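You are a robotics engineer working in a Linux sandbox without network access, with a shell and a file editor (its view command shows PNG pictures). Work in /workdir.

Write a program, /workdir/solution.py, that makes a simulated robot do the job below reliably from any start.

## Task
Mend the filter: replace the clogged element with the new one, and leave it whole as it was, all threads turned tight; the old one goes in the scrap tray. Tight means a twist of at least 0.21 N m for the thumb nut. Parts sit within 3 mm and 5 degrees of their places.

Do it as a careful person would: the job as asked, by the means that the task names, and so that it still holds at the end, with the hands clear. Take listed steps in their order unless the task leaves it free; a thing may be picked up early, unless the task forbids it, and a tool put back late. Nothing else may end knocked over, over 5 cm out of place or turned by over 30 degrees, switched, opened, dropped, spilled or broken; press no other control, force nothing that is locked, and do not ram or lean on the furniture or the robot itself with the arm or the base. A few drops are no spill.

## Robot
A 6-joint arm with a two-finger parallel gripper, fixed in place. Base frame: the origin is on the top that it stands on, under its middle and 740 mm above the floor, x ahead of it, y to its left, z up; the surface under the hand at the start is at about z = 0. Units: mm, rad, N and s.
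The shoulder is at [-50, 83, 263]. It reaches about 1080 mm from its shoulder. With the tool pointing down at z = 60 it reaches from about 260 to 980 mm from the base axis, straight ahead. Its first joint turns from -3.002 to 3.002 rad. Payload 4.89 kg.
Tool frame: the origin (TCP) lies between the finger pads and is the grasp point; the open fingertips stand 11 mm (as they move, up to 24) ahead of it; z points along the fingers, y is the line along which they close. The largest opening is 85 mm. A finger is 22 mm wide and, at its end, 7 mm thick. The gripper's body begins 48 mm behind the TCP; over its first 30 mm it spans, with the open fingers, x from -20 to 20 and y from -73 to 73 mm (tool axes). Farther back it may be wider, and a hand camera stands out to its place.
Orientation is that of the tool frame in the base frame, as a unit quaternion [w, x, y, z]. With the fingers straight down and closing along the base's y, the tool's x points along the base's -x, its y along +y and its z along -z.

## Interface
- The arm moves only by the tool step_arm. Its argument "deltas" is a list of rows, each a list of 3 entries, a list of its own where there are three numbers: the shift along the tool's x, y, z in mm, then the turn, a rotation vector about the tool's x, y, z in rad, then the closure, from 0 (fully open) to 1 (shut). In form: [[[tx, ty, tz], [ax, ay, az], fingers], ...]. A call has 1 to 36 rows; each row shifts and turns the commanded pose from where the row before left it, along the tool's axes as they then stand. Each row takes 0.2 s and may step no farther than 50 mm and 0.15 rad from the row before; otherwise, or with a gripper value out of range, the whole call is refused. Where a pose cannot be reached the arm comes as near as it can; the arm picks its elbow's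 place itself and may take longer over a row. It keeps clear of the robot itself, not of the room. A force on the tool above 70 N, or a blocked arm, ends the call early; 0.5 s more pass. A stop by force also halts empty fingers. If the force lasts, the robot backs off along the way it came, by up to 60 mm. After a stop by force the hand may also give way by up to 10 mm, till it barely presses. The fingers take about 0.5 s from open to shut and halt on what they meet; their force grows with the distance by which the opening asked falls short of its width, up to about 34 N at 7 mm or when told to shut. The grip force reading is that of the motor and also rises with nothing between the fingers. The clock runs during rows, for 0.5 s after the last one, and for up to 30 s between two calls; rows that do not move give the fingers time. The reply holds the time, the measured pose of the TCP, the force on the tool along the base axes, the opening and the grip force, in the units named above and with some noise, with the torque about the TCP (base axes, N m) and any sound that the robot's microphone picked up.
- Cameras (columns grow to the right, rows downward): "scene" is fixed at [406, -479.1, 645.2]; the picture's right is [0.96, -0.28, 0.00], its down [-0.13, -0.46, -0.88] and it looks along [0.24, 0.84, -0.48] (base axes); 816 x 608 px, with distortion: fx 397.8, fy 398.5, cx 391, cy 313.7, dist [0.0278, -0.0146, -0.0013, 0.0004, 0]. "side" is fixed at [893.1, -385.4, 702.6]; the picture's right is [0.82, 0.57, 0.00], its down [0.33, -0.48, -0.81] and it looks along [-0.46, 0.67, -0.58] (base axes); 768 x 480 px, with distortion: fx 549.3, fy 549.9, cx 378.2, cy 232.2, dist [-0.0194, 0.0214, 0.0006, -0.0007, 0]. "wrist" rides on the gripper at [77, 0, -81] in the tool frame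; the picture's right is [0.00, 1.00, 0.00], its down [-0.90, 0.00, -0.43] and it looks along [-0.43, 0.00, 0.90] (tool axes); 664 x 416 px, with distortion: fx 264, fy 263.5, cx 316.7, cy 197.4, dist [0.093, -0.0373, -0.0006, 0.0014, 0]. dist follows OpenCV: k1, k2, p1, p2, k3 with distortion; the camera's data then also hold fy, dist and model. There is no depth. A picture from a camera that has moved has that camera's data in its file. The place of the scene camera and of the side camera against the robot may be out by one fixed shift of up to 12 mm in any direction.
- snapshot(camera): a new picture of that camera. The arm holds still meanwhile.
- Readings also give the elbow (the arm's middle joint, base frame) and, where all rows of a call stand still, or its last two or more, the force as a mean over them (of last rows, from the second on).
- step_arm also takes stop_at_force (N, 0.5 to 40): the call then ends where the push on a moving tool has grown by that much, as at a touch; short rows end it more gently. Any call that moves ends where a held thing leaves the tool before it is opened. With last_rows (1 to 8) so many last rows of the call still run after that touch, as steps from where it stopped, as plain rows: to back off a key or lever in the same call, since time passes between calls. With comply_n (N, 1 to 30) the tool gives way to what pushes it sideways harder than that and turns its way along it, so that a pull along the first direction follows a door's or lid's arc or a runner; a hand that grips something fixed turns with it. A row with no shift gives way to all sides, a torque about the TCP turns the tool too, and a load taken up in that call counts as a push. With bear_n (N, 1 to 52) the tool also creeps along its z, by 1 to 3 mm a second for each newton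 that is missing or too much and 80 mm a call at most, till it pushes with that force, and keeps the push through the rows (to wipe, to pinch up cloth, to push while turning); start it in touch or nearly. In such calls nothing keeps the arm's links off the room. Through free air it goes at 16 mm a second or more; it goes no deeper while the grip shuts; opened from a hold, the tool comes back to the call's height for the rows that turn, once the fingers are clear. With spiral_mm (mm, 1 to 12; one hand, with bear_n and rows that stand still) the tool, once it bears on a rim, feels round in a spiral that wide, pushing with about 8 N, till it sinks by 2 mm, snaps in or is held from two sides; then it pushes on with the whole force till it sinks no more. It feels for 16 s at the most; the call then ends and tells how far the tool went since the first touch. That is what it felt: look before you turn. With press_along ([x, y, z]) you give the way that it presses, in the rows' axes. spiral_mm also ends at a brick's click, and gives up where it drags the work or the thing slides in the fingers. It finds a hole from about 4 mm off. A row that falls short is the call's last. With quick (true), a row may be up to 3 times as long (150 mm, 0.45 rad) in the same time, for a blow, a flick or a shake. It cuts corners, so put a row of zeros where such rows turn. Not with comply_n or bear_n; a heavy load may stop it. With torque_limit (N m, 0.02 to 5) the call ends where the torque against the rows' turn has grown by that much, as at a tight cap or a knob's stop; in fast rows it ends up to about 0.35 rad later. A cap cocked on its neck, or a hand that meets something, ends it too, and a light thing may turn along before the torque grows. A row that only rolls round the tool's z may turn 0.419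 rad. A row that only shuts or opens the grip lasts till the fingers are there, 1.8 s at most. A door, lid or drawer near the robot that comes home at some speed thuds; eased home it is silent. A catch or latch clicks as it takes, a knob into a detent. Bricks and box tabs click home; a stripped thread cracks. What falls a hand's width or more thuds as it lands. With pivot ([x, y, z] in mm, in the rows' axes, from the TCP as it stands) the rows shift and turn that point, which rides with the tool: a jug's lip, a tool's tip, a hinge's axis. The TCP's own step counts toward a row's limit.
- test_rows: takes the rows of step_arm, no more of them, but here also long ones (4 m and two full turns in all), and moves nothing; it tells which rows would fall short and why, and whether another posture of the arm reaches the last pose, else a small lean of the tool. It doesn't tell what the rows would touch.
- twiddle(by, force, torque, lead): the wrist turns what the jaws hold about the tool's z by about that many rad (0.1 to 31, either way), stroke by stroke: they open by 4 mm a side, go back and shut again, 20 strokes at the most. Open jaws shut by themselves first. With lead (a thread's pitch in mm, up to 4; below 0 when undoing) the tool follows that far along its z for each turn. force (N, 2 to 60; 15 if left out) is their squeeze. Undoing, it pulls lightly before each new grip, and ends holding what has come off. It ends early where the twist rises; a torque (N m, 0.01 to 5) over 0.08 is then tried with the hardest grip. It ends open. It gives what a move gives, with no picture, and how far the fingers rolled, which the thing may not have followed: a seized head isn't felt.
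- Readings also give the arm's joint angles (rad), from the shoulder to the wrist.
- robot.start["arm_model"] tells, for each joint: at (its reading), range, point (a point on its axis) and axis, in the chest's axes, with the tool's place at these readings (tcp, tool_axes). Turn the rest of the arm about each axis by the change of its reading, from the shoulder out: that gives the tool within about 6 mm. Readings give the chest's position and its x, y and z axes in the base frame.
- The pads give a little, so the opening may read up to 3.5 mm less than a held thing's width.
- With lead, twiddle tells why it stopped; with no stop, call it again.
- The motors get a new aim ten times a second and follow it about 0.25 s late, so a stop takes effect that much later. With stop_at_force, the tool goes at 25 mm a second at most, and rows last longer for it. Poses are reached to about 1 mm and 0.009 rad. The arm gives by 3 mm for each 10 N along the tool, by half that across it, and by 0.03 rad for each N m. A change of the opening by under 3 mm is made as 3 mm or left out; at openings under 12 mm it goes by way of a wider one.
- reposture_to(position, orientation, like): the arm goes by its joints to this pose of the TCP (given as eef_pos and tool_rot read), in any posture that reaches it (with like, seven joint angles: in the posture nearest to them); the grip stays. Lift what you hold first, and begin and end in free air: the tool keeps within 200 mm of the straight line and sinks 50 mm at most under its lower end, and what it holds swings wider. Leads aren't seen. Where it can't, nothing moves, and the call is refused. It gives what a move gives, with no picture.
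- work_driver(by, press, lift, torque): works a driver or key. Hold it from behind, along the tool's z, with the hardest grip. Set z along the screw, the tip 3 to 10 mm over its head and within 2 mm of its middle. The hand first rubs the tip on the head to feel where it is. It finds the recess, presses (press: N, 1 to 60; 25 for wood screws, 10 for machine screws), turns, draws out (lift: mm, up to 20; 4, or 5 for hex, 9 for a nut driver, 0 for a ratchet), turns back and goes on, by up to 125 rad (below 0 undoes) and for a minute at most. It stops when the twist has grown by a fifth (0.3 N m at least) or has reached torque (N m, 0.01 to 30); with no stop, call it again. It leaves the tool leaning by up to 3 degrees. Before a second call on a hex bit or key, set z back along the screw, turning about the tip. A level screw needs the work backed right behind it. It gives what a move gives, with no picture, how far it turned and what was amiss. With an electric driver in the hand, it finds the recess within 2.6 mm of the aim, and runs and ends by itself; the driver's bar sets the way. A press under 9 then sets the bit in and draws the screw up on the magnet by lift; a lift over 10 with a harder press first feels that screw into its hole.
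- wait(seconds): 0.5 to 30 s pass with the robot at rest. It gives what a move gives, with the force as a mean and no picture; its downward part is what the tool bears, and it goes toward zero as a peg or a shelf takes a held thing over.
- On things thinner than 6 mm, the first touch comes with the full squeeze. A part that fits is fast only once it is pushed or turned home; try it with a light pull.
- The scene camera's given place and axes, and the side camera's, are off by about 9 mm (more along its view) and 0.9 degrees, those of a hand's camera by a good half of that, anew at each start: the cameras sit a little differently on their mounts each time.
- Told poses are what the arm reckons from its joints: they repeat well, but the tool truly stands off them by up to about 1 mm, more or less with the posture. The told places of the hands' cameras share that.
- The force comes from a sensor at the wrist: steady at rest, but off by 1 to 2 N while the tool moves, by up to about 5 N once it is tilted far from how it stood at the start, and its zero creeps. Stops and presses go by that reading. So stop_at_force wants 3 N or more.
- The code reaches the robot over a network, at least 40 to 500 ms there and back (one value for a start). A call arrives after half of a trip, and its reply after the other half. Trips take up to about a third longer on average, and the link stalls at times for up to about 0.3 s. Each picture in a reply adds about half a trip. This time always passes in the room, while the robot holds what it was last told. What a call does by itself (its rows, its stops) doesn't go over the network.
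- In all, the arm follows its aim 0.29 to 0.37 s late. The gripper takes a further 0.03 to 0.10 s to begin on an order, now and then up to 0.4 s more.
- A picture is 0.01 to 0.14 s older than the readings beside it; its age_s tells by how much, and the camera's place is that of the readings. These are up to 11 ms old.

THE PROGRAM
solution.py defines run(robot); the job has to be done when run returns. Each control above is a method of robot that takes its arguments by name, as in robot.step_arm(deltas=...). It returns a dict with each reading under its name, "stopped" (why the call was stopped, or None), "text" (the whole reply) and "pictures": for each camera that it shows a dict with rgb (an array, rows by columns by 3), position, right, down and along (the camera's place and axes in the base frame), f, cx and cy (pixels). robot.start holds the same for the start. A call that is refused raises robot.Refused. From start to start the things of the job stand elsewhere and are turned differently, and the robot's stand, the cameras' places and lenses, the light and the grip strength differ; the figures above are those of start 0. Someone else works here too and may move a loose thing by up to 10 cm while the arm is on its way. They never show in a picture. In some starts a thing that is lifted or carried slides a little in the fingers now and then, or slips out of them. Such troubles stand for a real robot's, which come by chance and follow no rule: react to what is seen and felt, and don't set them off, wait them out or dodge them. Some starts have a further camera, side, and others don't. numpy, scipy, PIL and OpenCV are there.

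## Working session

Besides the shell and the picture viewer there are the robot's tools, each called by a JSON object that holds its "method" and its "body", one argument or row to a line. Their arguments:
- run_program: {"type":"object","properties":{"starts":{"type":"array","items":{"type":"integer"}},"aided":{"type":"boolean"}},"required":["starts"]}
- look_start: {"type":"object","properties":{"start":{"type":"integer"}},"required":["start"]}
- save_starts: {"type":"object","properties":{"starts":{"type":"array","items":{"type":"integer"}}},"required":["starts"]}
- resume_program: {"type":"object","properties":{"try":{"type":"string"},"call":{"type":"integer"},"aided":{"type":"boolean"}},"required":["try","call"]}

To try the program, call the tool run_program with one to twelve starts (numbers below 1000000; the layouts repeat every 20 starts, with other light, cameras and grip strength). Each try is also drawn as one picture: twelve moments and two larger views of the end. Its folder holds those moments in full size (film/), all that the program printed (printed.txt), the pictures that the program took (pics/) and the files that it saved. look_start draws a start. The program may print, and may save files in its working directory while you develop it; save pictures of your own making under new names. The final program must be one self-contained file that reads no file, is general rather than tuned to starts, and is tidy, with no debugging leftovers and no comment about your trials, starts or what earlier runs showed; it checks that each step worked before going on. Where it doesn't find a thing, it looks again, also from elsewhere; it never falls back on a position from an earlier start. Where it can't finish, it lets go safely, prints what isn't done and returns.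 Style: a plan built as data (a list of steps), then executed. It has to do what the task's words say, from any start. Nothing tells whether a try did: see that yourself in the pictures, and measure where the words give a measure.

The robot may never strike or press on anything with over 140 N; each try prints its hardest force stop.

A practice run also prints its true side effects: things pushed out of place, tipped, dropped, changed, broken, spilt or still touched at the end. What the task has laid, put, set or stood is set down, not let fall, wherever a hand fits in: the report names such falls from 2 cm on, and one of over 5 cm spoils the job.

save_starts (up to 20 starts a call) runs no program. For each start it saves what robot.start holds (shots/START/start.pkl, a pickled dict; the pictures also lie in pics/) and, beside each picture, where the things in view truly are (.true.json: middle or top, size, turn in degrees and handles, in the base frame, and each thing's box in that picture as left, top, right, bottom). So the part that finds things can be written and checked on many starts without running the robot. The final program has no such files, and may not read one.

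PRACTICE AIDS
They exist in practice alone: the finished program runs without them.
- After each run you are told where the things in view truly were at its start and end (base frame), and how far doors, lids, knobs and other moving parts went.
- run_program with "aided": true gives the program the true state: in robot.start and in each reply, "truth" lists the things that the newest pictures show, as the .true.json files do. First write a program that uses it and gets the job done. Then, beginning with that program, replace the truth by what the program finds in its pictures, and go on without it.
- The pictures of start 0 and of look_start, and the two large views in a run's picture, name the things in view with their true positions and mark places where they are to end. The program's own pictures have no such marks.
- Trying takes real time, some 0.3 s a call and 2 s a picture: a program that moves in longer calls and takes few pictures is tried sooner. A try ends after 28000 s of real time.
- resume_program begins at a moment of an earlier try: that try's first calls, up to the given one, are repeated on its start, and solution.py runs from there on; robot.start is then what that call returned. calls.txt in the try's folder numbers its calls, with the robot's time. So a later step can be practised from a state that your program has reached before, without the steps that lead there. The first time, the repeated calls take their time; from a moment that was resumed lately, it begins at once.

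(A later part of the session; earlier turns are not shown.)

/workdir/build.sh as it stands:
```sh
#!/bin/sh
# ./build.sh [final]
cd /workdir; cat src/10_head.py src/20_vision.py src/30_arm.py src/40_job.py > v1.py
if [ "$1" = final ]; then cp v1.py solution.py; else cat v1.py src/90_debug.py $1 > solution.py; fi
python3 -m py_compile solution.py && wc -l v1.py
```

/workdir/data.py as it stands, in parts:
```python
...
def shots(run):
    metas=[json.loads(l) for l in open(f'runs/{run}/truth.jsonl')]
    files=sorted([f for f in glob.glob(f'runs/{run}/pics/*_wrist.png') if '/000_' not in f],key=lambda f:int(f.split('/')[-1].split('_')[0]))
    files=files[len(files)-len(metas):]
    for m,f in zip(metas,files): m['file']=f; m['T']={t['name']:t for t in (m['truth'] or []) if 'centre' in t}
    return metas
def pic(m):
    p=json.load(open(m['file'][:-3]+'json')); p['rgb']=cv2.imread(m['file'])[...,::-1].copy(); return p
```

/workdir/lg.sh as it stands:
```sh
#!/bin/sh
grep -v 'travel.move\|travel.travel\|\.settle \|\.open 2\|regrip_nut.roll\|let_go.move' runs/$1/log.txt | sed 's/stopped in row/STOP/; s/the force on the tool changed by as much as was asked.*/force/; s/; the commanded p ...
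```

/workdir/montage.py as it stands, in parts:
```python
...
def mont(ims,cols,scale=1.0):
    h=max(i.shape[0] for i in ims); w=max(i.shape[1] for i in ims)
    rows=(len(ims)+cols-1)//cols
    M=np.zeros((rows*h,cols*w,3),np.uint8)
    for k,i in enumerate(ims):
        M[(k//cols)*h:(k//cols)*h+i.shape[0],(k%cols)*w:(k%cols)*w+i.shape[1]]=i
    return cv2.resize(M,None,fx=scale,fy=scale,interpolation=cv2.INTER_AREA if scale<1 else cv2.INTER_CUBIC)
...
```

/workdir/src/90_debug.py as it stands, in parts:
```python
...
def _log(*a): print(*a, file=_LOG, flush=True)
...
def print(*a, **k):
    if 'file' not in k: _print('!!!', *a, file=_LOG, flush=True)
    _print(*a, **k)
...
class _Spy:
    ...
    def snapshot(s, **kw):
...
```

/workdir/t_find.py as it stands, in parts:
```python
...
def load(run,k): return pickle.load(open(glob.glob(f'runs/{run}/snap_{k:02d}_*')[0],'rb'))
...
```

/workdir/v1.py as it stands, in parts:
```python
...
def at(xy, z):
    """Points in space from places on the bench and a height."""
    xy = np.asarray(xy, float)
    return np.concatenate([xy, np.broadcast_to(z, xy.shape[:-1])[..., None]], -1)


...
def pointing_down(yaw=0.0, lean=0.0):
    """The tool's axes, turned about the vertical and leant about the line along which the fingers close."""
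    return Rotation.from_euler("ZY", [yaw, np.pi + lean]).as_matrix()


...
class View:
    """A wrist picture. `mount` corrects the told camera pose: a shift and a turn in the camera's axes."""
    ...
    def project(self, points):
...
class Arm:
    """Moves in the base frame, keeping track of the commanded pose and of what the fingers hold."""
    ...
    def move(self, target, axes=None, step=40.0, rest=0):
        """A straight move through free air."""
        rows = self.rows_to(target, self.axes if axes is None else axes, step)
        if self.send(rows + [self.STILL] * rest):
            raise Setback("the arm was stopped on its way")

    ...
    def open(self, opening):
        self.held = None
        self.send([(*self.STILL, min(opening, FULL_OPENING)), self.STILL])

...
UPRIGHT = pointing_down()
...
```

```bash
cd /workdir && sed -n '/^167 /,/^176 /p' runs/015_start4/log.txt | cut -c1-420; echo; grep -n -B8 -A25 'slipped' runs/015_start16/log.txt | cut -c1-330; python3 - <<'E'
import json
for run in ['015_start4','015_start16']:
    last=None
    for l in open(f'runs/{run}/truth.jsonl'):
        d=json.loads(l)
        for t in d['truth']:
            if t['name']=='new element':
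                k=(t['centre'],t['tilt'],t.get('turn'))
                if k!=last: print(run,d['n'],k)
                last=k
E
```

```text
167 t 302.6 SNAP fit.take.grasp.held_across.look ('HELD', array([-0.7,  0.4,  0.4]), 'tilt', 0)
       measure ['new element', np.float64(50.0), array([437.7,  81.6])] -> [436.39  82.42] r 20.39 sup 0.89
       held_across ['new element'] -> 1.3149839772097494
168 t 304.5 fit.take.move 3  p [437.3, 81.8, 72.3] F [1.0, -0.2, -1.5] T [0.04, 0.14, -0.02] w 41.3 j6 -0.141 
169 t 306.5 fit.thread_on.travel.travel.move 6  p [436.7, 81.7, 201.3] F [1.1, -0.4, -1.1] T [0.06, 0.14, -0.01] w 41.3 j6 -0.141 
170 t 308.2 fit.thread_on.travel.travel.move 5  p [405.8, 172.1, 201.3] F [0.7, -0.1, -0.5] T [0.03, 0.07, -0.02] w 0.0 j6 0.108 heard: thud; stopped in row 5: the held thing left the tool; the commanded pose is now the measured one
!!! Setback: the new element slipped out of the fingers; trying again.
171 t 310.1 fit.take.open 2  p [405.8, 172.2, 201.2] F [0.7, -0.43, -0.32] T [0.06, 0.05, -0.01] w 85.1 j6 0.106 
172 t 311.3 fit.take.sits_on_stud.travel.travel.move 2  p [399.5, 189.9, 184.7] F [0.9, -0.6, -0.5] T [0.11, 0.11, -0.01] w 85.1 j6 0.157 
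173 t 311.3 SNAP fit.take.sits_on_stud.look 
       measure ['new element', 90.0, array([399.68, 189.9 ])] -> None
       sits_on_stud ['new element'] -> False
174 t 313.4 fit.take.locate.search.look_down.travel.travel.move 4  p [401.5, 189.7, 280.1] F [0.9, -0.2, -0.7] T [0.06, 0.12, 0.0] w 85.1 j6 0.155 
175 t 313.4 SNAP fit.take.locate.search.look_down.look 
       standing ['new element'] -> []
       patches ['new element', array([440.49, 187.51]), 330] -> [array([672.49, 309.51]), array([516.49, 127.51]), array([578.49, 109.51]), array([746.49, 491.51]), array([648.49,  -2.49]), array([646.49, 397.51]), array([620.49, 495.51]), array([748.49, -92.49]), array([292.49, 423.51]), array([290.49, 493.51]), array([432.49, 187.51]), array([366.49, 187.51]), array([392.49, 317.51]), array([392.49, 319.51]), array
176 t 316.8 fit.take.locate.look_down.travel.travel.move 8  p [639.9, 309.4, 214.5] F [-0.2, -0.7, -0.3] T [0.11, -0.02, 0.0] w 85.1 j6 0.284 

249-171 t 316.1 fit.take.grasp.close_on.feel 13 {'stop_at_force': 5.0} p [733.4, 260.3, 53.3] F [-1.1, 0.6, 2.0] T [-0.09, -0.17, -0.01] w 64.3 j6 0.178 
250-172 t 318.6 fit.take.grasp.close_on.grasp 7  p [733.4, 260.3, 53.3] F [-1.16, 0.65, 1.99] T [-0.09, -0.19, -0.01] w 41.6 j6 0.178 
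251-173 t 318.6 SNAP fit.take.grasp.held_across.look ('HELD', array([ 0.6, -1.3, -0.3]), 'tilt', 0)
252-       measure ['new element', np.float64(50.0), array([733.4, 260.3])] -> [733.26 259.64] r 20.42 sup 0.67
253-       held_across ['new element'] -> 0.1379227073751963
254-174 t 320.4 fit.take.move 3  p [733.2, 260.3, 73.0] F [-0.8, -0.4, 0.2] T [0.05, -0.08, -0.04] w 41.6 j6 0.178 
255-175 t 322.5 fit.thread_on.travel.travel.move 6  p [733.0, 260.7, 202.8] F [-1.8, -0.3, -0.4] T [0.03, -0.22, -0.04] w 41.6 j6 0.178 
256-176 t 324.2 fit.thread_on.travel.travel.move 8  p [619.4, 248.3, 202.3] F [-0.6, 0.0, 0.5] T [0.0, -0.06, -0.01] w 0.0 j6 0.192 heard: thud; stopped in row 6: the held thing left the tool; the commanded pose is now the measured one
257:!!! Setback: the new element slipped out of the fingers; trying again.
258-177 t 326.0 fit.take.open 2  p [619.3, 248.2, 202.1] F [-0.91, 0.26, 0.64] T [-0.05, -0.11, -0.01] w 85.2 j6 0.192 
259-178 t 327.5 fit.take.sits_on_stud.travel.travel.move 3  p [549.5, 240.5, 185.1] F [-0.4, -0.1, 0.6] T [0.02, -0.05, 0.0] w 85.2 j6 0.204 
260-179 t 327.5 SNAP fit.take.sits_on_stud.look 
261-       measure ['new element', 90.0, array([549.44, 240.6 ])] -> None
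262-       sits_on_stud ['new element'] -> False
263-180 t 329.5 fit.take.locate.search.look_down.travel.travel.move 4  p [551.1, 240.5, 280.9] F [-0.6, -0.1, 0.3] T [0.0, -0.07, -0.03] w 85.2 j6 0.202 
264-181 t 329.5 SNAP fit.take.locate.search.look_down.look 
265-       standing ['new element'] -> [(array([779.53, 250.84]), 0.0)]
266-182 t 332.9 fit.take.locate.look_down.travel.travel.move 9  p [856.0, 251.1, 184.4] F [-1.4, -0.8, 0.7] T [0.11, -0.19, -0.02] w 85.2 j6 0.14 
267-183 t 332.9 SNAP fit.take.locate.look_down.look 
268-       measure ['new element', 50.0, array([779.53, 250.84])] -> [780.08 250.49] r 20.48 sup 1.00
269-       roomiest_yaw ['new element'] -> 0.0
270-184 t 334.5 fit.take.grasp.close_on.travel.travel.move 2  p [779.3, 251.0, 185.4] F [-0.4, 0.6, 1.5] T [-0.08, -0.02, 0.0] w 64.0 j6 0.154 
271-185 t 335.7 fit.take.grasp.close_on.travel.travel.move 2  p [779.5, 250.8, 115.1] F [-1.3, 0.4, 0.7] T [-0.09, -0.17, 0.01] w 64.0 j6 0.154 
272-186 t 339.2 fit.take.grasp.close_on.feel 13 {'stop_at_force': 5.0} p [779.8, 250.7, 52.3] F [-0.3, -0.1, 0.3] T [0.0, -0.02, -0.01] w 64.0 j6 0.154 
273-187 t 341.7 fit.take.grasp.close_on.grasp 7  p [779.8, 250.7, 52.4] F [-0.2, -0.07, 0.46] T [0.01, 0.0, -0.02] w 42.0 j6 0.154 
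274-188 t 341.7 SNAP fit.take.grasp.held_across.look ('HELD', array([ 1.2, -0.7,  0.6]), 'tilt', 180)
275-       measure ['new element', np.float64(50.0), array([779.8, 250.7])] -> [780.26 250.2 ] r 20.47 sup 0.78
276-       held_across ['new element'] -> -0.4579211217615011
277-189 t 343.5 fit.take.move 3  p [779.6, 250.6, 72.5] F [-1.2, -0.3, 0.0] T [0.04, -0.15, -0.04] w 42.0 j6 0.154 
278-190 t 345.5 fit.thread_on.travel.travel.move 6  p [779.5, 250.8, 201.2] F [-0.4, -0.1, -0.2] T [0.0, -0.03, -0.02] w 42.0 j6 0.154 
279-191 t 348.4 fit.thread_on.travel.travel.move 10  p [548.8, 240.1, 201.6] F [-0.3, -0.3, 0.6] T [0.04, -0.03, -0.02] w 42.0 j6 0.204 
280-192 t 349.4 fit.thread_on.settle 1  p [549.4, 241.1, 202.5] F [0.1, -0.2, -0.2] T [0.03, 0.02, -0.03] w 42.0 j6 0.204 
281-193 t 350.5 fit.thread_on.settle 1  p [549.1, 240.5, 201.4] F [-0.6, -0.3, 0.1] T [0.06, -0.06, -0.01] w 42.0 j6 0.204 
282-194 t 350.5 SNAP fit.thread_on.slide.held_across.look ('HELD', array([ 0.9, -0.5,  0.6]), 'tilt', 180)
015_start4 3 ([437.0, 81.0, 25.0], 0, None)
015_start4 167 ([437.0, 82.0, 25.0], 0, None)
015_start4 173 ([230.0, 105.0, 25.0], 0, None)
015_start16 2 ([734.0, 260.0, 25.0], 0, None)
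015_start16 173 ([734.0, 259.0, 25.0], 0, None)
015_start16 179 ([781.0, 250.0, 25.0], 180, None)
015_start16 194 ([550.0, 240.0, 174.0], 180, None)
015_start16 202 ([549.0, 240.0, 65.0], 180, None)
```

```bash
cd /workdir; ./lg.sh 015_start11 200 | sed -n '/===== gauge/,/===== unscrew/p' | grep -v SNAP | head -50; ./lg.sh 015_start6 220 | grep -B14 -A14 'met something'; ./lg.sh 015_start15 220 | grep -B8 -A10 'missed'
```

```text
===== gauge ['thumb nut'] axis [499.6   84.58] mount [0. 0. 0.] [0. 0. 0.]
       measure ['thumb nut', 137.5, ([499.6 ,  84.58])] -> [495.19  85.09] r 15.83 sup 1.00
       measure ['thumb nut', 137.5, ([495.19,  85.09])] -> [495.19  85.09] r 15.83 sup 1.00
       measure ['thumb nut', 137.5, ([495.19,  85.09])] -> [503.04  83.18] r 16.70 sup 0.50
       measure ['thumb nut', 137.5, ([495.19,  85.09])] -> None
       measure ['thumb nut', 137.5, ([495.19,  85.09])] -> None
       measure ['thumb nut', 137.5, ([495.19,  85.09])] -> None
       measure ['thumb nut', 137.5, ([495.19,  85.09])] -> [494.34  85.5 ] r 16.77 sup 0.93
!!! Setback: the thumb nut doesn't show clearly; trying again.
       measure ['thumb nut', 137.5, ([499.6 ,  84.58])] -> [495.21  85.05] r 15.86 sup 1.00
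       measure ['thumb nut', 137.5, ([495.21,  85.05])] -> [495.21  85.05] r 15.86 sup 1.00
       measure ['thumb nut', 137.5, ([495.21,  85.05])] -> [503.08  83.9 ] r 16.63 sup 0.52
       measure ['thumb nut', 137.5, ([495.21,  85.05])] -> None
       measure ['thumb nut', 137.5, ([495.21,  85.05])] -> None
       measure ['thumb nut', 137.5, ([495.21,  85.05])] -> None
       measure ['thumb nut', 137.5, ([495.21,  85.05])] -> [494.17  85.51] r 16.71 sup 0.62
!!! Setback: the thumb nut doesn't show clearly; trying again.
       measure ['thumb nut', 137.5, ([499.6 ,  84.58])] -> [495.3   85.19] r 15.86 sup 1.00
       measure ['thumb nut', 137.5, ([495.3 ,  85.19])] -> [495.29  85.19] r 15.86 sup 1.00
       measure ['thumb nut', 137.5, ([495.3 ,  85.19])] -> [503.    82.89] r 16.49 sup 0.64
       measure ['thumb nut', 137.5, ([495.3 ,  85.19])] -> None
       measure ['thumb nut', 137.5, ([495.3 ,  85.19])] -> None
       measure ['thumb nut', 137.5, ([495.3 ,  85.19])] -> [501.25  98.68] r 16.73 sup 0.61
       measure ['thumb nut', 137.5, ([495.3 ,  85.19])] -> [494.46  85.48] r 16.68 sup 0.64
       measure ['thumb nut', 137.5, ([500.11,  90.17])] -> [500.15  90.17] r 15.26 sup 1.00
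       measure ['thumb nut', 137.5, ([500.11,  90.17])] -> [499.98  90.21] r 15.53 sup 0.83
       measure ['thumb nut', 137.5, ([500.11,  90.17])] -> [500.11  90.15] r 15.59 sup 0.81
       measure ['thumb nut', 137.5, ([500.11,  90.17])] -> [500.28  90.17] r 15.76 sup 0.72
       measure ['thumb nut', 137.5, ([500.11,  90.17])] -> [500.39  89.92] r 15.72 sup 0.73
       measure ['thumb nut', 137.5, ([500.11,  90.17])] -> [500.24  90.18] r 15.50 sup 0.91
       measure ['thumb nut', 137.5, ([500.11,  90.17])] -> [501.96  90.01] r 15.71 sup 0.78
       measure ['thumb nut', 137.5, ([500.11,  90.  ])] -> [500.12  89.93] r 15.15 sup 0.91
47 t 78.7 gauge.touch_nut.shut 1  p [501.6, 90.4, 184.2] F [0.09, 0.35, 0.2] Tz -0.01 w 0.0 j6 -0.108 
48 t 80.2 gauge.touch_nut.lower.feel 4 {'saf': 5.0} p [501.6, 90.6, 168.8] F [-0.7, 0.3, 0.6] Tz 0.01 w 0.0 j6 -0.108 
49 t 82.5 gauge.touch_nut.lower.feel 13 {'saf': 4.0} p [501.8, 90.5, 162.2] F [-0.6, 0.3, 0.9] Tz 0.0 w 0.0 j6 -0.108 STOP 8: force
50 t 83.5 gauge.touch_nut.move 1  p [501.2, 90.7, 184.9] F [-0.2, 0.4, -0.3] Tz -0.01 w 0.0 j6 -0.108 
       touch_nut [] -> 162.2
54 t 88.1 gauge.close_on.feel 5 {'saf': 5.0} p [499.5, 90.1, 146.5] F [-0.4, 0.2, 0.3] Tz 0.02 w 53.6 j6 -0.101 
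55 t 90.6 gauge.close_on.grasp 7  p [499.5, 90.2, 146.5] F [-0.07, 2.3, 0.19] Tz 0.06 w 31.9 j6 -0.103 
===== unscrew ['thumb nut'] axis [500.12  90.2 ] mount [ 4.3   0.   14.33] [ 0.36  0.18 -0.08]
207 t 357.6 fit.thread_on.lower.feel 9 {'saf': 4.0} p [400.0, 90.1, 157.1] F [-0.3, -0.1, -0.2] Tz 0.03 w 32.0 j6 -0.133 
208 t 359.8 fit.thread_on.lower.feel 7 {'saf': 5.0} p [399.9, 90.2, 123.4] F [0.0, 0.0, -0.7] Tz 0.03 w 32.0 j6 -0.133 
209 t 362.0 fit.thread_on.lower.feel 13 {'saf': 4.0} p [400.2, 90.1, 116.8] F [-0.5, -0.5, 0.7] Tz 0.04 w 32.0 j6 -0.133 STOP 8: force
213 t 366.0 SNAP fit.sits_on_stud.look 
       measure ['magnet ring', 102.0, ([399.39,  90.1 ])] -> [399.79  90.11] r 15.77 sup 0.80
       sits_on_stud ['magnet ring'] -> True
===== fit ['filter housing'] axis [399.39  90.1 ] mount [-3.54 -3.11 -4.52] [-0.18  0.69 -0.33]
216 t 369.6 SNAP fit.take.locate.search.look_down.look 
       standing ['filter housing'] -> [(([534.71,  26.45]), 0.0)]
218 t 372.0 SNAP fit.take.locate.look_down.look 
       measure ['filter housing', 78.0, ([534.71,  26.45])] -> [535.29  26.68] r 28.51 sup 1.00
       roomiest_yaw ['filter housing'] -> 0.0
222 t 377.7 fit.take.grasp.close_on.feel 9 {'saf': 5.0} p [534.6, 26.1, 90.8] F [0.0, 0.3, 1.3] Tz 0.02 w 80.0 j6 -0.23 STOP 7: force
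223 t 378.9 fit.take.grasp.close_on.move 2  p [534.6, 26.2, 114.5] F [0.1, 0.0, -0.8] Tz 0.02 w 80.0 j6 -0.232 
!!! Setback: the hand met something on its way down to the filter housing; trying again.
226 t 382.3 SNAP fit.take.locate.search.look_down.look 
       standing ['filter housing'] -> [(([533.28, -47.15]), 0.0)]
228 t 384.9 SNAP fit.take.locate.look_down.look 
       measure ['filter housing', 78.0, ([533.28, -47.15])] -> [532.98 -47.72] r 28.54 sup 1.00
       roomiest_yaw ['filter housing'] -> -0.39269908169872414
231 t 390.6 fit.take.grasp.close_on.feel 9 {'saf': 5.0} p [532.7, -48.4, 71.0] F [-0.2, -0.2, 0.0] Tz 0.01 w 80.0 j6 0.003 
232 t 393.4 fit.take.grasp.close_on.grasp 7  p [532.9, -48.3, 71.2] F [-0.64, 0.19, 2.21] Tz 0.01 w 58.0 j6 0.003 
233 t 393.4 SNAP fit.take.grasp.held_across.look ('HELD', ([ 0.1, -0.7, -0.2]), 'tilt', 0)
       measure ['filter housing', (78.0), ([532.9, -48.3])] -> [532.69 -48.56] r 28.23 sup 0.71
       held_across ['filter housing'] -> 0.09201857341519264
234 t 394.8 fit.take.move 2  p [532.4, -48.3, 90.5] F [0.1, -0.4, -1.8] Tz 0.02 w 58.0 j6 0.002 
241 t 403.3 SNAP fit.thread_on.slide.held_across.look ('HELD', ([1.1, 0.5, 0.1]), 'tilt', 0)
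       measure ['filter housing', (227.7), ([398.9,  90.5])] -> [397.59  90.72] r 28.61 sup 0.74
       held_across ['filter housing'] -> 1.314006170735695
===== fit ['new element'] axis [499.29  89.8 ] mount [-0.18 -2.96 -8.47] [ 0.18 -0.17  0.18]
163 t 292.8 SNAP fit.take.locate.search.look_down.look 
       standing ['new element'] -> [(([650.6 , 151.82]), 0.0)]
165 t 295.3 SNAP fit.take.locate.look_down.look 
       measure ['new element', 50.0, ([650.6 , 151.82])] -> [650.63 151.87] r 20.38 sup 1.00
       roomiest_yaw ['new element'] -> 0.0
168 t 301.6 fit.take.grasp.close_on.feel 13 {'saf': 5.0} p [650.0, 151.8, 52.3] F [-0.6, -0.3, 0.4] Tz 0.0 w 64.0 j6 0.028 
169 t 304.2 fit.take.grasp.close_on.grasp 7  p [649.9, 151.8, 52.2] F [-0.66, -0.28, 0.3] Tz 0.0 w 0.0 j6 0.028 
!!! Setback: the fingers missed the new element; trying again.
172 t 308.2 SNAP fit.take.locate.search.look_down.look 
       standing ['new element'] -> [(([728.43, 213.51]), 0.0)]
174 t 311.0 SNAP fit.take.locate.look_down.look 
       measure ['new element', 50.0, ([728.43, 213.51])] -> [728.8  213.16] r 20.31 sup 1.00
       roomiest_yaw ['new element'] -> 0.0
178 t 318.2 fit.take.grasp.close_on.feel 13 {'saf': 5.0} p [728.6, 213.0, 52.4] F [-0.6, 0.0, 0.2] Tz -0.01 w 64.0 j6 0.113 
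179 t 320.7 fit.take.grasp.close_on.grasp 7  p [728.6, 212.9, 52.7] F [-0.61, -0.12, 0.31] Tz -0.01 w 41.2 j6 0.113 
180 t 320.7 SNAP fit.take.grasp.held_across.look ('HELD', ([1.4, 0.1, 0.3]), 'tilt', 0)
       measure ['new element', (50.0), ([728.6, 212.9])] -> [726.91 213.11] r 19.99 sup 0.76
       held_across ['new element'] -> 1.6899720273129333
```

```bash
cd /workdir && cat m.py montage.py data.py; ls runs/015_start16/pics | sed -n '30,60p' | tr '\n' ' '
```

```text
import sys,glob,cv2,os
from montage import mont
cols=int(sys.argv[1]); sc=float(sys.argv[2]); ims=[]
for f in sys.argv[3:]:
    im=cv2.imread(f); cv2.putText(im,os.path.basename(f)[:-4],(5,18),0,0.55,(0,255,255),1); ims.append(im)
cv2.imwrite('view/a.png',mont(ims,cols,sc))
import pickle,cv2,numpy as np,sys
def mont(ims,cols,scale=1.0):
    h=max(i.shape[0] for i in ims); w=max(i.shape[1] for i in ims)
    rows=(len(ims)+cols-1)//cols
    M=np.zeros((rows*h,cols*w,3),np.uint8)
    for k,i in enumerate(ims):
        M[(k//cols)*h:(k//cols)*h+i.shape[0],(k%cols)*w:(k%cols)*w+i.shape[1]]=i
    return cv2.resize(M,None,fx=scale,fy=scale,interpolation=cv2.INTER_AREA if scale<1 else cv2.INTER_CUBIC)
if __name__=='__main__':
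    for cam in ('scene','side'):
      for g in range(4):
        ims=[]
        for s in range(g*6,min(20,g*6+6)):
            d=pickle.load(open(f'shots/{s}/start.pkl','rb'))
            im=cv2.cvtColor(d['pictures'][cam]['rgb'],cv2.COLOR_RGB2BGR).copy()
            cv2.putText(im,str(s),(10,30),0,1,(0,255,255),2); ims.append(im)
        cv2.imwrite(f'view/{cam}{g}.png',mont(ims,3,0.8))
import json,glob,cv2,numpy as np
def shots(run):
    metas=[json.loads(l) for l in open(f'runs/{run}/truth.jsonl')]
    files=sorted([f for f in glob.glob(f'runs/{run}/pics/*_wrist.png') if '/000_' not in f],key=lambda f:int(f.split('/')[-1].split('_')[0]))
    files=files[len(files)-len(metas):]
    for m,f in zip(metas,files): m['file']=f; m['T']={t['name']:t for t in (m['truth'] or []) if 'centre' in t}
    return metas
def pic(m):
    p=json.load(open(m['file'][:-3]+'json')); p['rgb']=cv2.imread(m['file'])[...,::-1].copy(); return p
112_wrist.png 115_wrist.json 115_wrist.png 120_wrist.json 120_wrist.png 126_wrist.json 126_wrist.png 133_wrist.json 133_wrist.png 136_wrist.json 136_wrist.png 140_wrist.json 140_wrist.png 146_wrist.json 146_wrist.png 153_wrist.json 153_wrist.png 156_wrist.json 156_wrist.png 161_wrist.json 161_wrist.png 166_wrist.json 166_wrist.png 173_wrist.json 173_wrist.png 175_wrist.json 175_wrist.png 178_wrist.json 178_wrist.png 184_wrist.json 184_wrist.png 
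```

```bash
cd /workdir && python3 m.py 2 0.9 runs/015_start4/pics/000_scene.png runs/015_start4/pics/000_side.png runs/015_start16/pics/000_scene.png runs/015_start16/pics/000_side.png 2>&1 || python3 m.py 2 0.9 runs/015_start4/pics/000_scene.png runs/015_start16/pics/000_scene.png; cat src/x_reach.py; python3 - <<'E'
import pickle
for s in range(20):
    d=pickle.load(open(f'/workdir/shots/{s}/start.pkl','rb'))
    print(s,d['chest position'],d['eef_pos'],list(d['pictures']))
print(d['arm_model'])
E
```

```text
def run(robot):
    a=Arm(robot)
    def leaning(yaw,lean): return pointing_down(yaw)@Rotation.from_euler('y',lean).as_matrix()
    def test(poses):
        p,R=a.aim,a.axes; rows=[]
        for q,S in poses:
            rows.append([list(map(float,R.T@(q-p))),list(map(float,Rotation.from_matrix(R.T@S).as_rotvec())),0.3]); p,R=q,S
        o=robot.test_rows(deltas=rows); return o
    a.move(np.array([450,100,400.]),UPRIGHT)
    o=test([(np.array([330,0,200.]),UPRIGHT),(np.array([330,0,26.]),UPRIGHT)]); _log(o)
    o=test([(np.array([530,0,200.]),UPRIGHT),(np.array([530,0,26.]),UPRIGHT)]); _log(o)
    for ang in (-0.4,0.2,0.7):
      for yaw in (0,1.5,-1.5,2.7):
        line=''
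        for r in (240,270,300,330,350,370,400,900,930,960,990):
            q=r*np.array([np.cos(ang),np.sin(ang)]); o=test([(at(q,200),pointing_down(yaw)),(at(q,26),pointing_down(yaw))])
            line+=f' {r}:'+('X' if 'short' in o['text'] else 'ok')
        _log(ang,yaw,line)
    for y in (-120,0):
      for lean in (0.96,-0.61,-0.96,0.61):
        line=''
        for x in (400,450,500,550,600,650,700,750):
            q=np.array([x,y]); o=test([(at(q,200),UPRIGHT),(at(q,25),UPRIGHT),(at(q,25),leaning(0,lean))])
            line+=f' {x}:'+('X' if 'short' in o['text'] else 'ok')
        _log(y,lean,leaning(0,lean)[:,2],line)
0 [-0.2, -0.0, 263.2] [202.6, 410.5, 393.6] ['scene', 'wrist', 'side']
1 [0.0, -0.1, 263.1] [377.9, 414.4, 405.0] ['scene', 'wrist', 'side']
2 [0.1, 0.1, 263.1] [437.7, -274.9, 415.5] ['scene', 'wrist', 'side']
3 [0.1, 0.1, 263.1] [500.8, -171.9, 384.2] ['scene', 'wrist', 'side']
4 [-0.2, -0.0, 263.1] [551.1, 203.7, 363.2] ['scene', 'wrist', 'side']
5 [-0.0, -0.0, 262.9] [376.6, -229.4, 379.5] ['scene', 'wrist', 'side']
6 [-0.1, 0.0, 263.0] [486.0, 102.1, 399.5] ['scene', 'wrist', 'side']
7 [-0.2, -0.1, 263.1] [332.8, 396.9, 369.3] ['scene', 'wrist', 'side']
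8 [0.1, 0.1, 263.0] [290.4, 354.2, 338.6] ['scene', 'wrist', 'side']
9 [0.1, -0.0, 263.0] [488.9, -151.3, 365.2] ['scene', 'wrist', 'side']
10 [-0.1, 0.1, 263.0] [489.9, -136.3, 350.1] ['scene', 'wrist', 'side']
11 [-0.0, 0.1, 263.0] [294.9, 347.1, 363.3] ['scene', 'wrist', 'side']
12 [0.3, 0.0, 263.2] [462.2, 375.0, 367.9] ['scene', 'wrist', 'side']
13 [-0.1, -0.0, 263.1] [584.3, 105.0, 364.1] ['scene', 'wrist', 'side']
14 [-0.2, 0.1, 262.8] [463.8, -242.2, 339.9] ['scene', 'wrist', 'side']
15 [0.0, -0.0, 262.9] [310.9, 349.0, 353.4] ['scene', 'wrist', 'side']
16 [-0.1, 0.0, 262.8] [475.0, -110.4, 418.2] ['scene', 'wrist', 'side']
17 [0.1, 0.1, 262.9] [494.6, -88.3, 402.2] ['scene', 'wrist', 'side']
18 [0.1, 0.0, 263.0] [560.4, -19.1, 376.9] ['scene', 'wrist', 'side']
19 [0.0, 0.1, 263.0] [447.2, 52.8, 342.0] ['scene', 'wrist', 'side']
{'at': [-0.21468, -0.27349, 0.0, 2.07101, 1.79769, 1.5708, -0.2145], 'range': [[-2.96706, 2.96706], [-1.65806, 1.95477], [0.0, 0.0], [0.03491, 2.86234], [-1.15192, 4.76475], [-2.96706, 2.96706], [-3.05433, 3.05433]], 'point': [[60.0, 0.0, 0.0], [89.4, 134.8, 0.0], [89.4, 134.8, 0.0], [-50.7, 31.3, 409.2], [322.5, -50.1, 321.1], [349.6, 74.0, 321.1], [447.3, 52.7, 221.1]], 'axis': [[0.0, 0.0, 1.0], [0.213, 0.977, 0.0], [0.0, 0.0, 0.0], [0.213, 0.977, 0.0], [-0.213, -0.977, 0.0], [-0.977, 0.213, -0.0001], [0.0001, -0.0001, -1.0]], 'slides': [False, False, False, False, False, False, False], 'tcp': [447.3, 52.7, 79.1], 'tool_axes': [[-1.0, 0.0002, -0.0001], [0.0002, 1.0, -0.0001], [0.0001, -0.0001, -1.0]]}
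```

View /workdir/view/a.png

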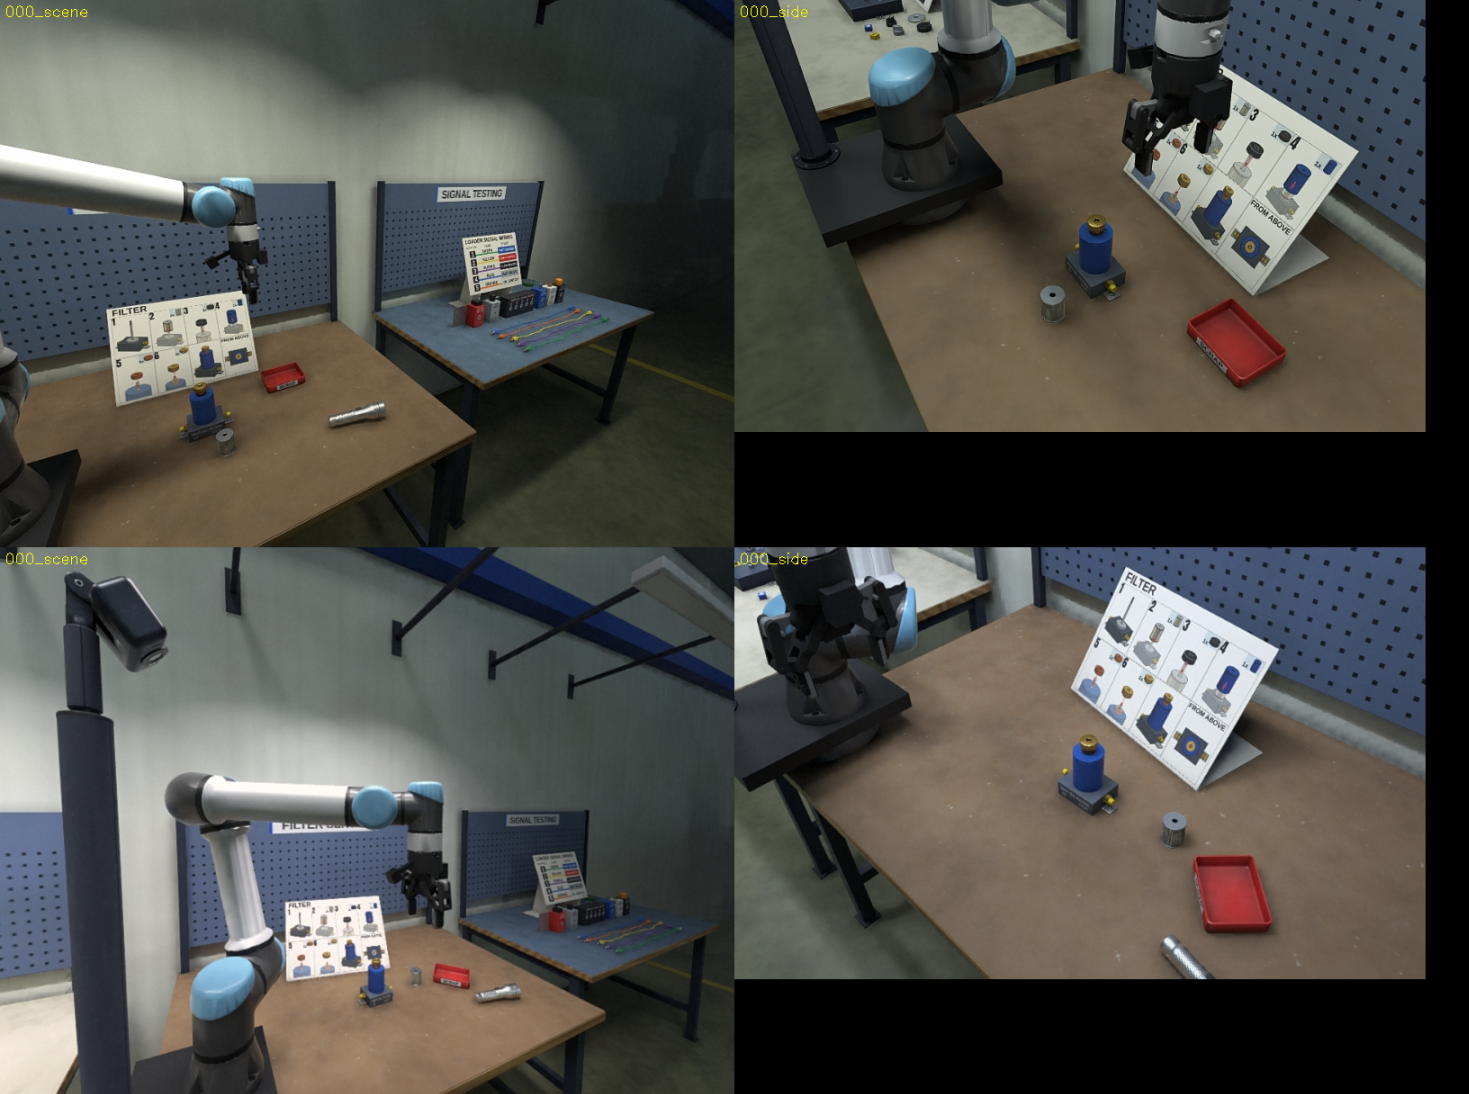

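```bash
cd /workdir && python3 - <<'E'
import cv2,numpy as np
from data import *
from montage import mont
a=cv2.imread('runs/015_start16/pics/000_side.png')[10:280,360:620]
a=cv2.resize(a,None,fx=3.2,fy=3.2,interpolation=cv2.INTER_CUBIC)
import v1
ims=[]
for m in shots('015_start16'):
    if m['n'] in (168,173,181,183,188) or ('new element' in m['T'] and 160<m['n']<173):
        V=v1.View(pic(m),np.array(m['mount'])); c=m['T'].get('new element')
        if not c: continue
        u,v=V.project(np.array(c['centre'])+[0,0,15]).astype(int)
        im=cv2.getRectSubPix(cv2.imread(m['file']),(130,130),(float(u),float(v))); im=cv2.resize(im,None,fx=3,fy=3,interpolation=cv2.INTER_CUBIC); cv2.putText(im,f"{m['n']} tilt {c['tilt']}",(5,20),0,.7,(0,255,255),2); ims.append(im)
b=mont(ims,2)
cv2.imwrite('view/a.png',mont([a,b],2))
E
```

```text
(no output)
```

View /workdir/view/a.png

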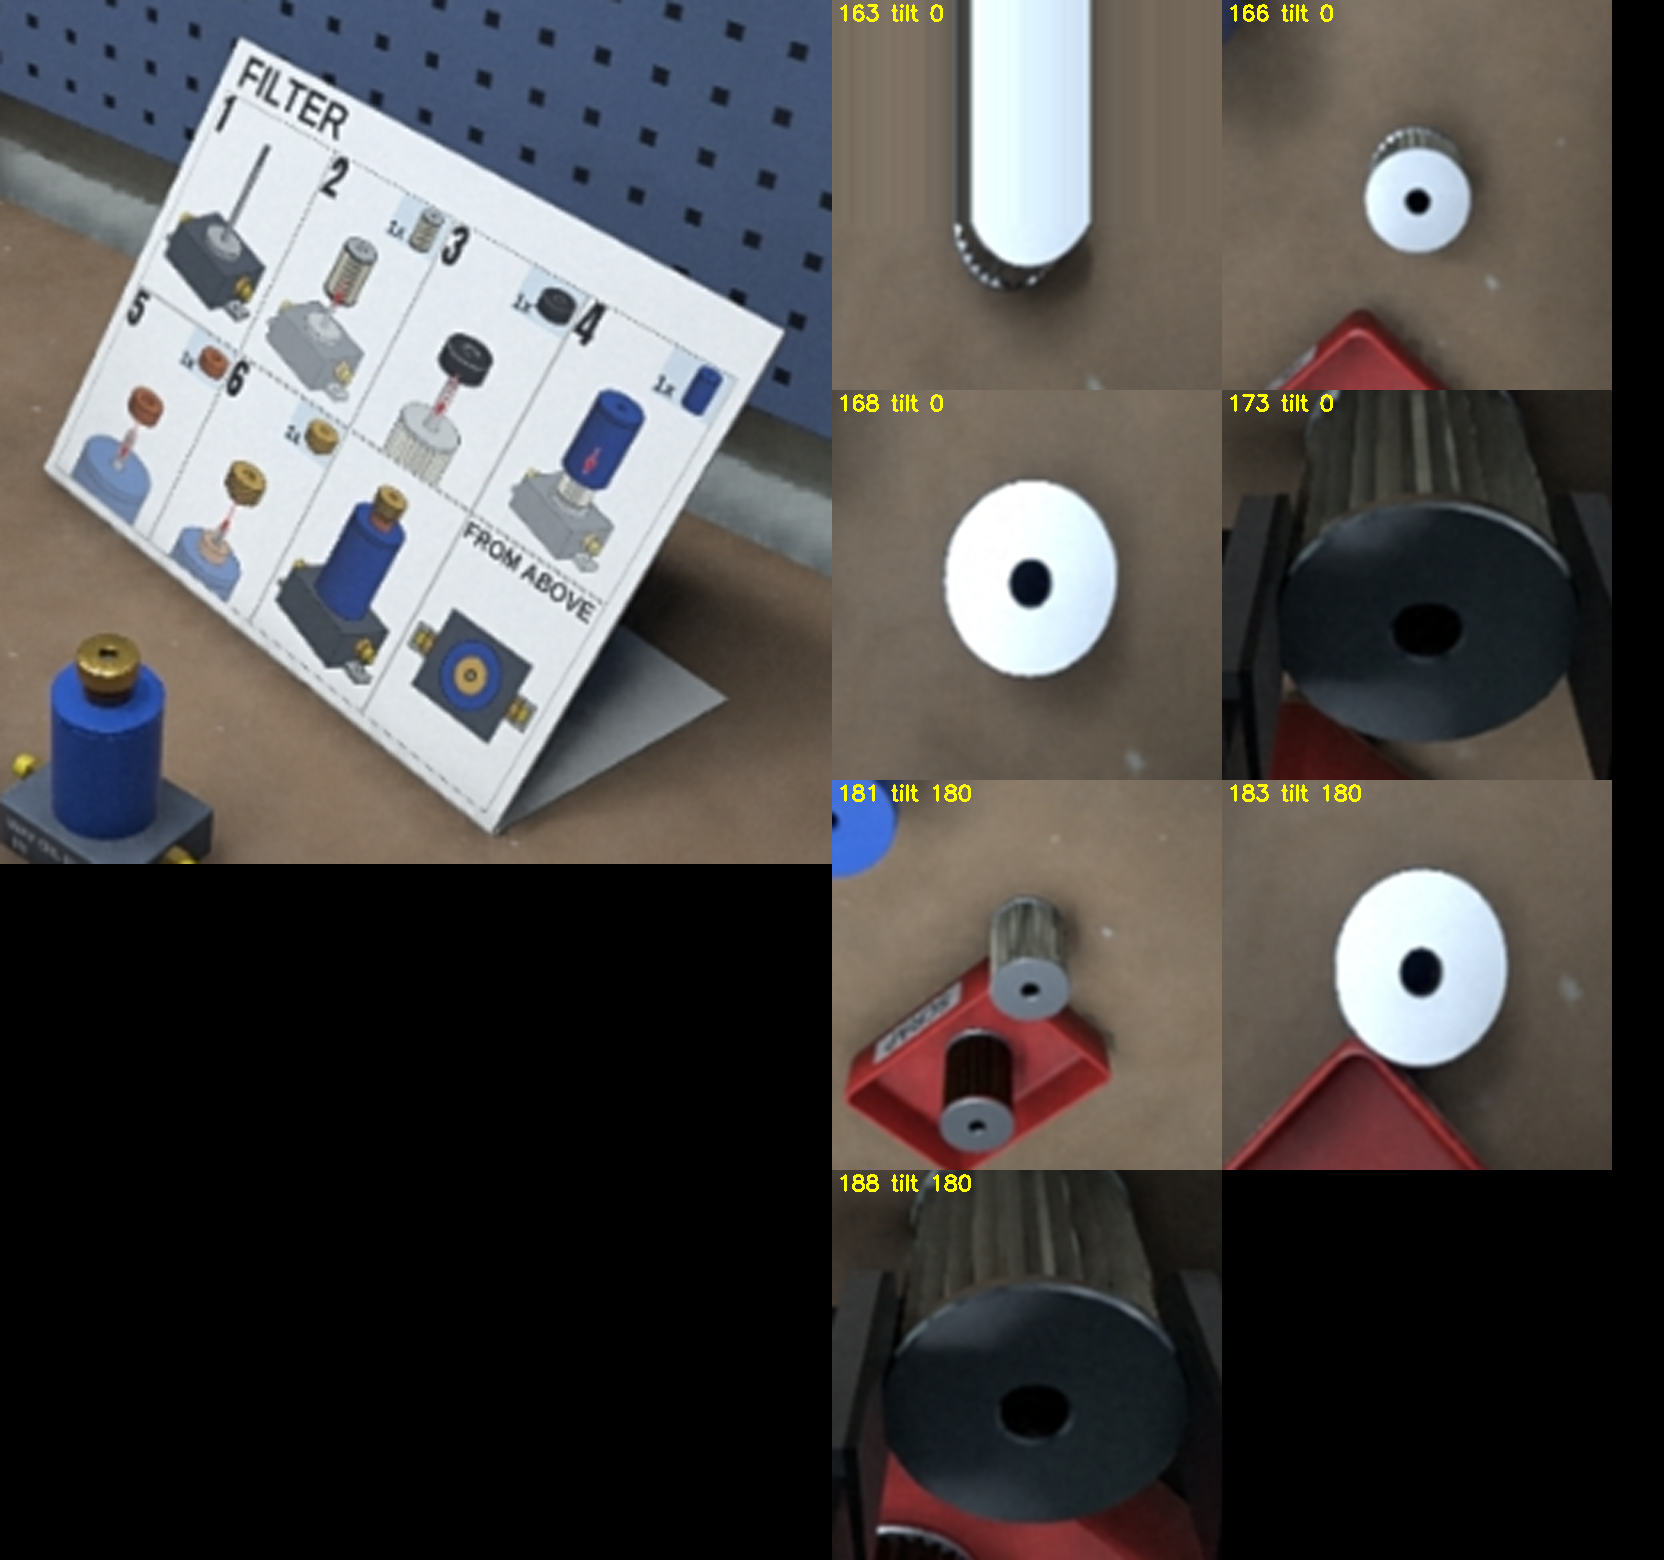

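```bash
cd /workdir && cat > src/x_reach.py <<'E'
def run(robot):
    a=Arm(robot)
    def test(poses):
        p,R=a.aim,a.axes; rows=[]
        for q,S in poses:
            rows.append([list(map(float,R.T@(q-p))),list(map(float,Rotation.from_matrix(R.T@S).as_rotvec())),0.3]); p,R=q,S
        o=robot.test_rows(deltas=rows); return o
    a.move(np.array([450,100,400.]),UPRIGHT)
    o=test([(np.array([300,0,200.]),UPRIGHT),(np.array([300,0,26.]),UPRIGHT)]); _log(o['text'])
    for ang in (-0.7,0.3,1.2):
      u=np.array([np.cos(ang),np.sin(ang)])
      for lean in (0,0.2,0.4,0.6,0.8,1.0):
        line=''
        for r in (130,160,190,220,250,280,310,340):
            R=pointing_down(ang,lean)
            o=test([(at(450*u,200),R),(at(r*u,120),R),(at(r*u,22),R)])
            line+=f' {r}:'+('X ' if 'would fall short' in o else 'ok')
        _log(ang,lean,line)
    ang=0.1;u=np.array([np.cos(ang),np.sin(ang)])
    for lean in (0,-0.2,-0.4,-0.6):
        line=''
        for r in (920,950,980,1010,1040,1070,1100):
            R=pointing_down(ang,lean)
            o=test([(at(600*u,200),R),(at(r*u,120),R),(at(r*u,22),R)])
            line+=f' {r}:'+('X ' if 'would fall short' in o else 'ok')
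        _log(ang,lean,line)
    for z in (120,185,280,400):
        line=''
        for r in (200,230,260,290,320,350,880,910,940,970):
            o=test([(at(500*u,z),UPRIGHT),(at(r*u,z),UPRIGHT)])
            line+=f' {r}:'+('X ' if 'would fall short' in o else 'ok')
        _log('z',z,line)
    a.move(np.array([350,50,400.]),pointing_down(0,0.5)); robot.snapshot(camera='wrist')
    a.move(np.array([350,50,250.]),pointing_down(0,0.5)); robot.snapshot(camera='wrist')
    a.move(np.array([800,50,400.]),pointing_down(0,0.0)); robot.snapshot(camera='wrist')
    a.move(np.array([500,-100,550.]),pointing_down(0,0.45)); robot.snapshot(camera='wrist')
    a.move(np.array([500,200,550.]),pointing_down(0,0.45)); robot.snapshot(camera='wrist')
    a.move(np.array([750,100,500.]),pointing_down(0,0.2)); robot.snapshot(camera='wrist')
E
./build.sh src/x_reach.py
```

```text
991 v1.py
```

{"method": "run_program", "body": {
  "starts": [4],
  "aided": true
}}

```text
start 4: the program ran to its end; ended at 70 s after 226 calls; force stops 0; side effects: none; picture: runs/016_start4/film.png
truly, at the start (base frame, mm): new element middle [437.0, 81.0, 25.0], turned 100.0 degrees; filter housing middle [400.0, 190.0, 73.0], turned 0.0 degrees; sealing collar middle [400.0, 190.0, 116.0], turned 0.0 degrees; thumb nut middle [400.0, 190.0, 129.0], turned 0.0 degrees; scrap tray top [650.0, 300.0, 4.0], turned 180.0 degrees; scrap tray middle [650.0, 300.0, 15.0], turned 0.0 degrees; leaflet middle [383.0, 502.0, 133.0], turned -2.0 degrees
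truly, at the end (base frame, mm): new element middle [437.0, 81.0, 25.0], turned 100.0 degrees; filter housing middle [400.0, 190.0, 73.0], turned 0.0 degrees; sealing collar middle [400.0, 190.0, 116.0], turned 0.0 degrees; thumb nut middle [400.0, 190.0, 129.0], turned 0.0 degrees; scrap tray top [650.0, 300.0, 4.0], turned 180.0 degrees
```

```bash
cd /workdir && cat runs/016_start4/log.txt; python3 m.py 2 1 $(ls runs/016_start4/pics/*wrist.png | tail -6)
```

```text
would fall short: row 2 (row 2: the arm would meet the robot's body; short by 113.0 mm and 0.0 rad; another posture of the arm reaches the last pose)
-0.7 0  130:X  160:X  190:X  220:X  250:X  280:X  310:X  340:ok
-0.7 0.2  130:X  160:X  190:X  220:X  250:X  280:ok 310:ok 340:ok
-0.7 0.4  130:X  160:X  190:X  220:X  250:X  280:ok 310:ok 340:ok
-0.7 0.6  130:X  160:X  190:X  220:X  250:X  280:ok 310:ok 340:ok
-0.7 0.8  130:X  160:X  190:X  220:X  250:X  280:ok 310:ok 340:ok
-0.7 1.0  130:X  160:X  190:X  220:X  250:X  280:ok 310:ok 340:ok
0.3 0  130:X  160:X  190:X  220:X  250:X  280:X  310:X  340:X 
0.3 0.2  130:X  160:X  190:X  220:X  250:X  280:X  310:ok 340:ok
0.3 0.4  130:X  160:X  190:X  220:X  250:ok 280:ok 310:ok 340:ok
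0.3 0.6  130:X  160:X  190:X  220:ok 250:ok 280:ok 310:ok 340:ok
0.3 0.8  130:X  160:X  190:ok 220:ok 250:ok 280:ok 310:ok 340:ok
0.3 1.0  130:X  160:X  190:ok 220:ok 250:ok 280:ok 310:ok 340:ok
1.2 0  130:X  160:X  190:X  220:X  250:X  280:X  310:ok 340:ok
1.2 0.2  130:X  160:X  190:X  220:X  250:ok 280:ok 310:ok 340:ok
1.2 0.4  130:X  160:X  190:X  220:ok 250:ok 280:ok 310:ok 340:ok
1.2 0.6  130:X  160:X  190:ok 220:ok 250:ok 280:ok 310:ok 340:ok
1.2 0.8  130:X  160:X  190:ok 220:ok 250:ok 280:ok 310:ok 340:ok
1.2 1.0  130:X  160:X  190:ok 220:ok 250:ok 280:ok 310:ok 340:ok
0.1 0  920:ok 950:ok 980:ok 1010:X  1040:X  1070:X  1100:X 
0.1 -0.2  920:ok 950:ok 980:ok 1010:ok 1040:X  1070:X  1100:X 
0.1 -0.4  920:ok 950:ok 980:ok 1010:ok 1040:ok 1070:ok 1100:X 
0.1 -0.6  920:ok 950:ok 980:ok 1010:ok 1040:ok 1070:ok 1100:ok
z 120  200:X  230:X  260:X  290:X  320:ok 350:ok 880:ok 910:ok 940:ok 970:ok
z 185  200:X  230:X  260:X  290:ok 320:ok 350:ok 880:ok 910:ok 940:ok 970:ok
z 280  200:X  230:X  260:ok 290:ok 320:ok 350:ok 880:ok 910:ok 940:ok 970:X 
z 400  200:ok 230:ok 260:ok 290:ok 320:ok 350:ok 880:ok 910:X  940:X  970:X 
```

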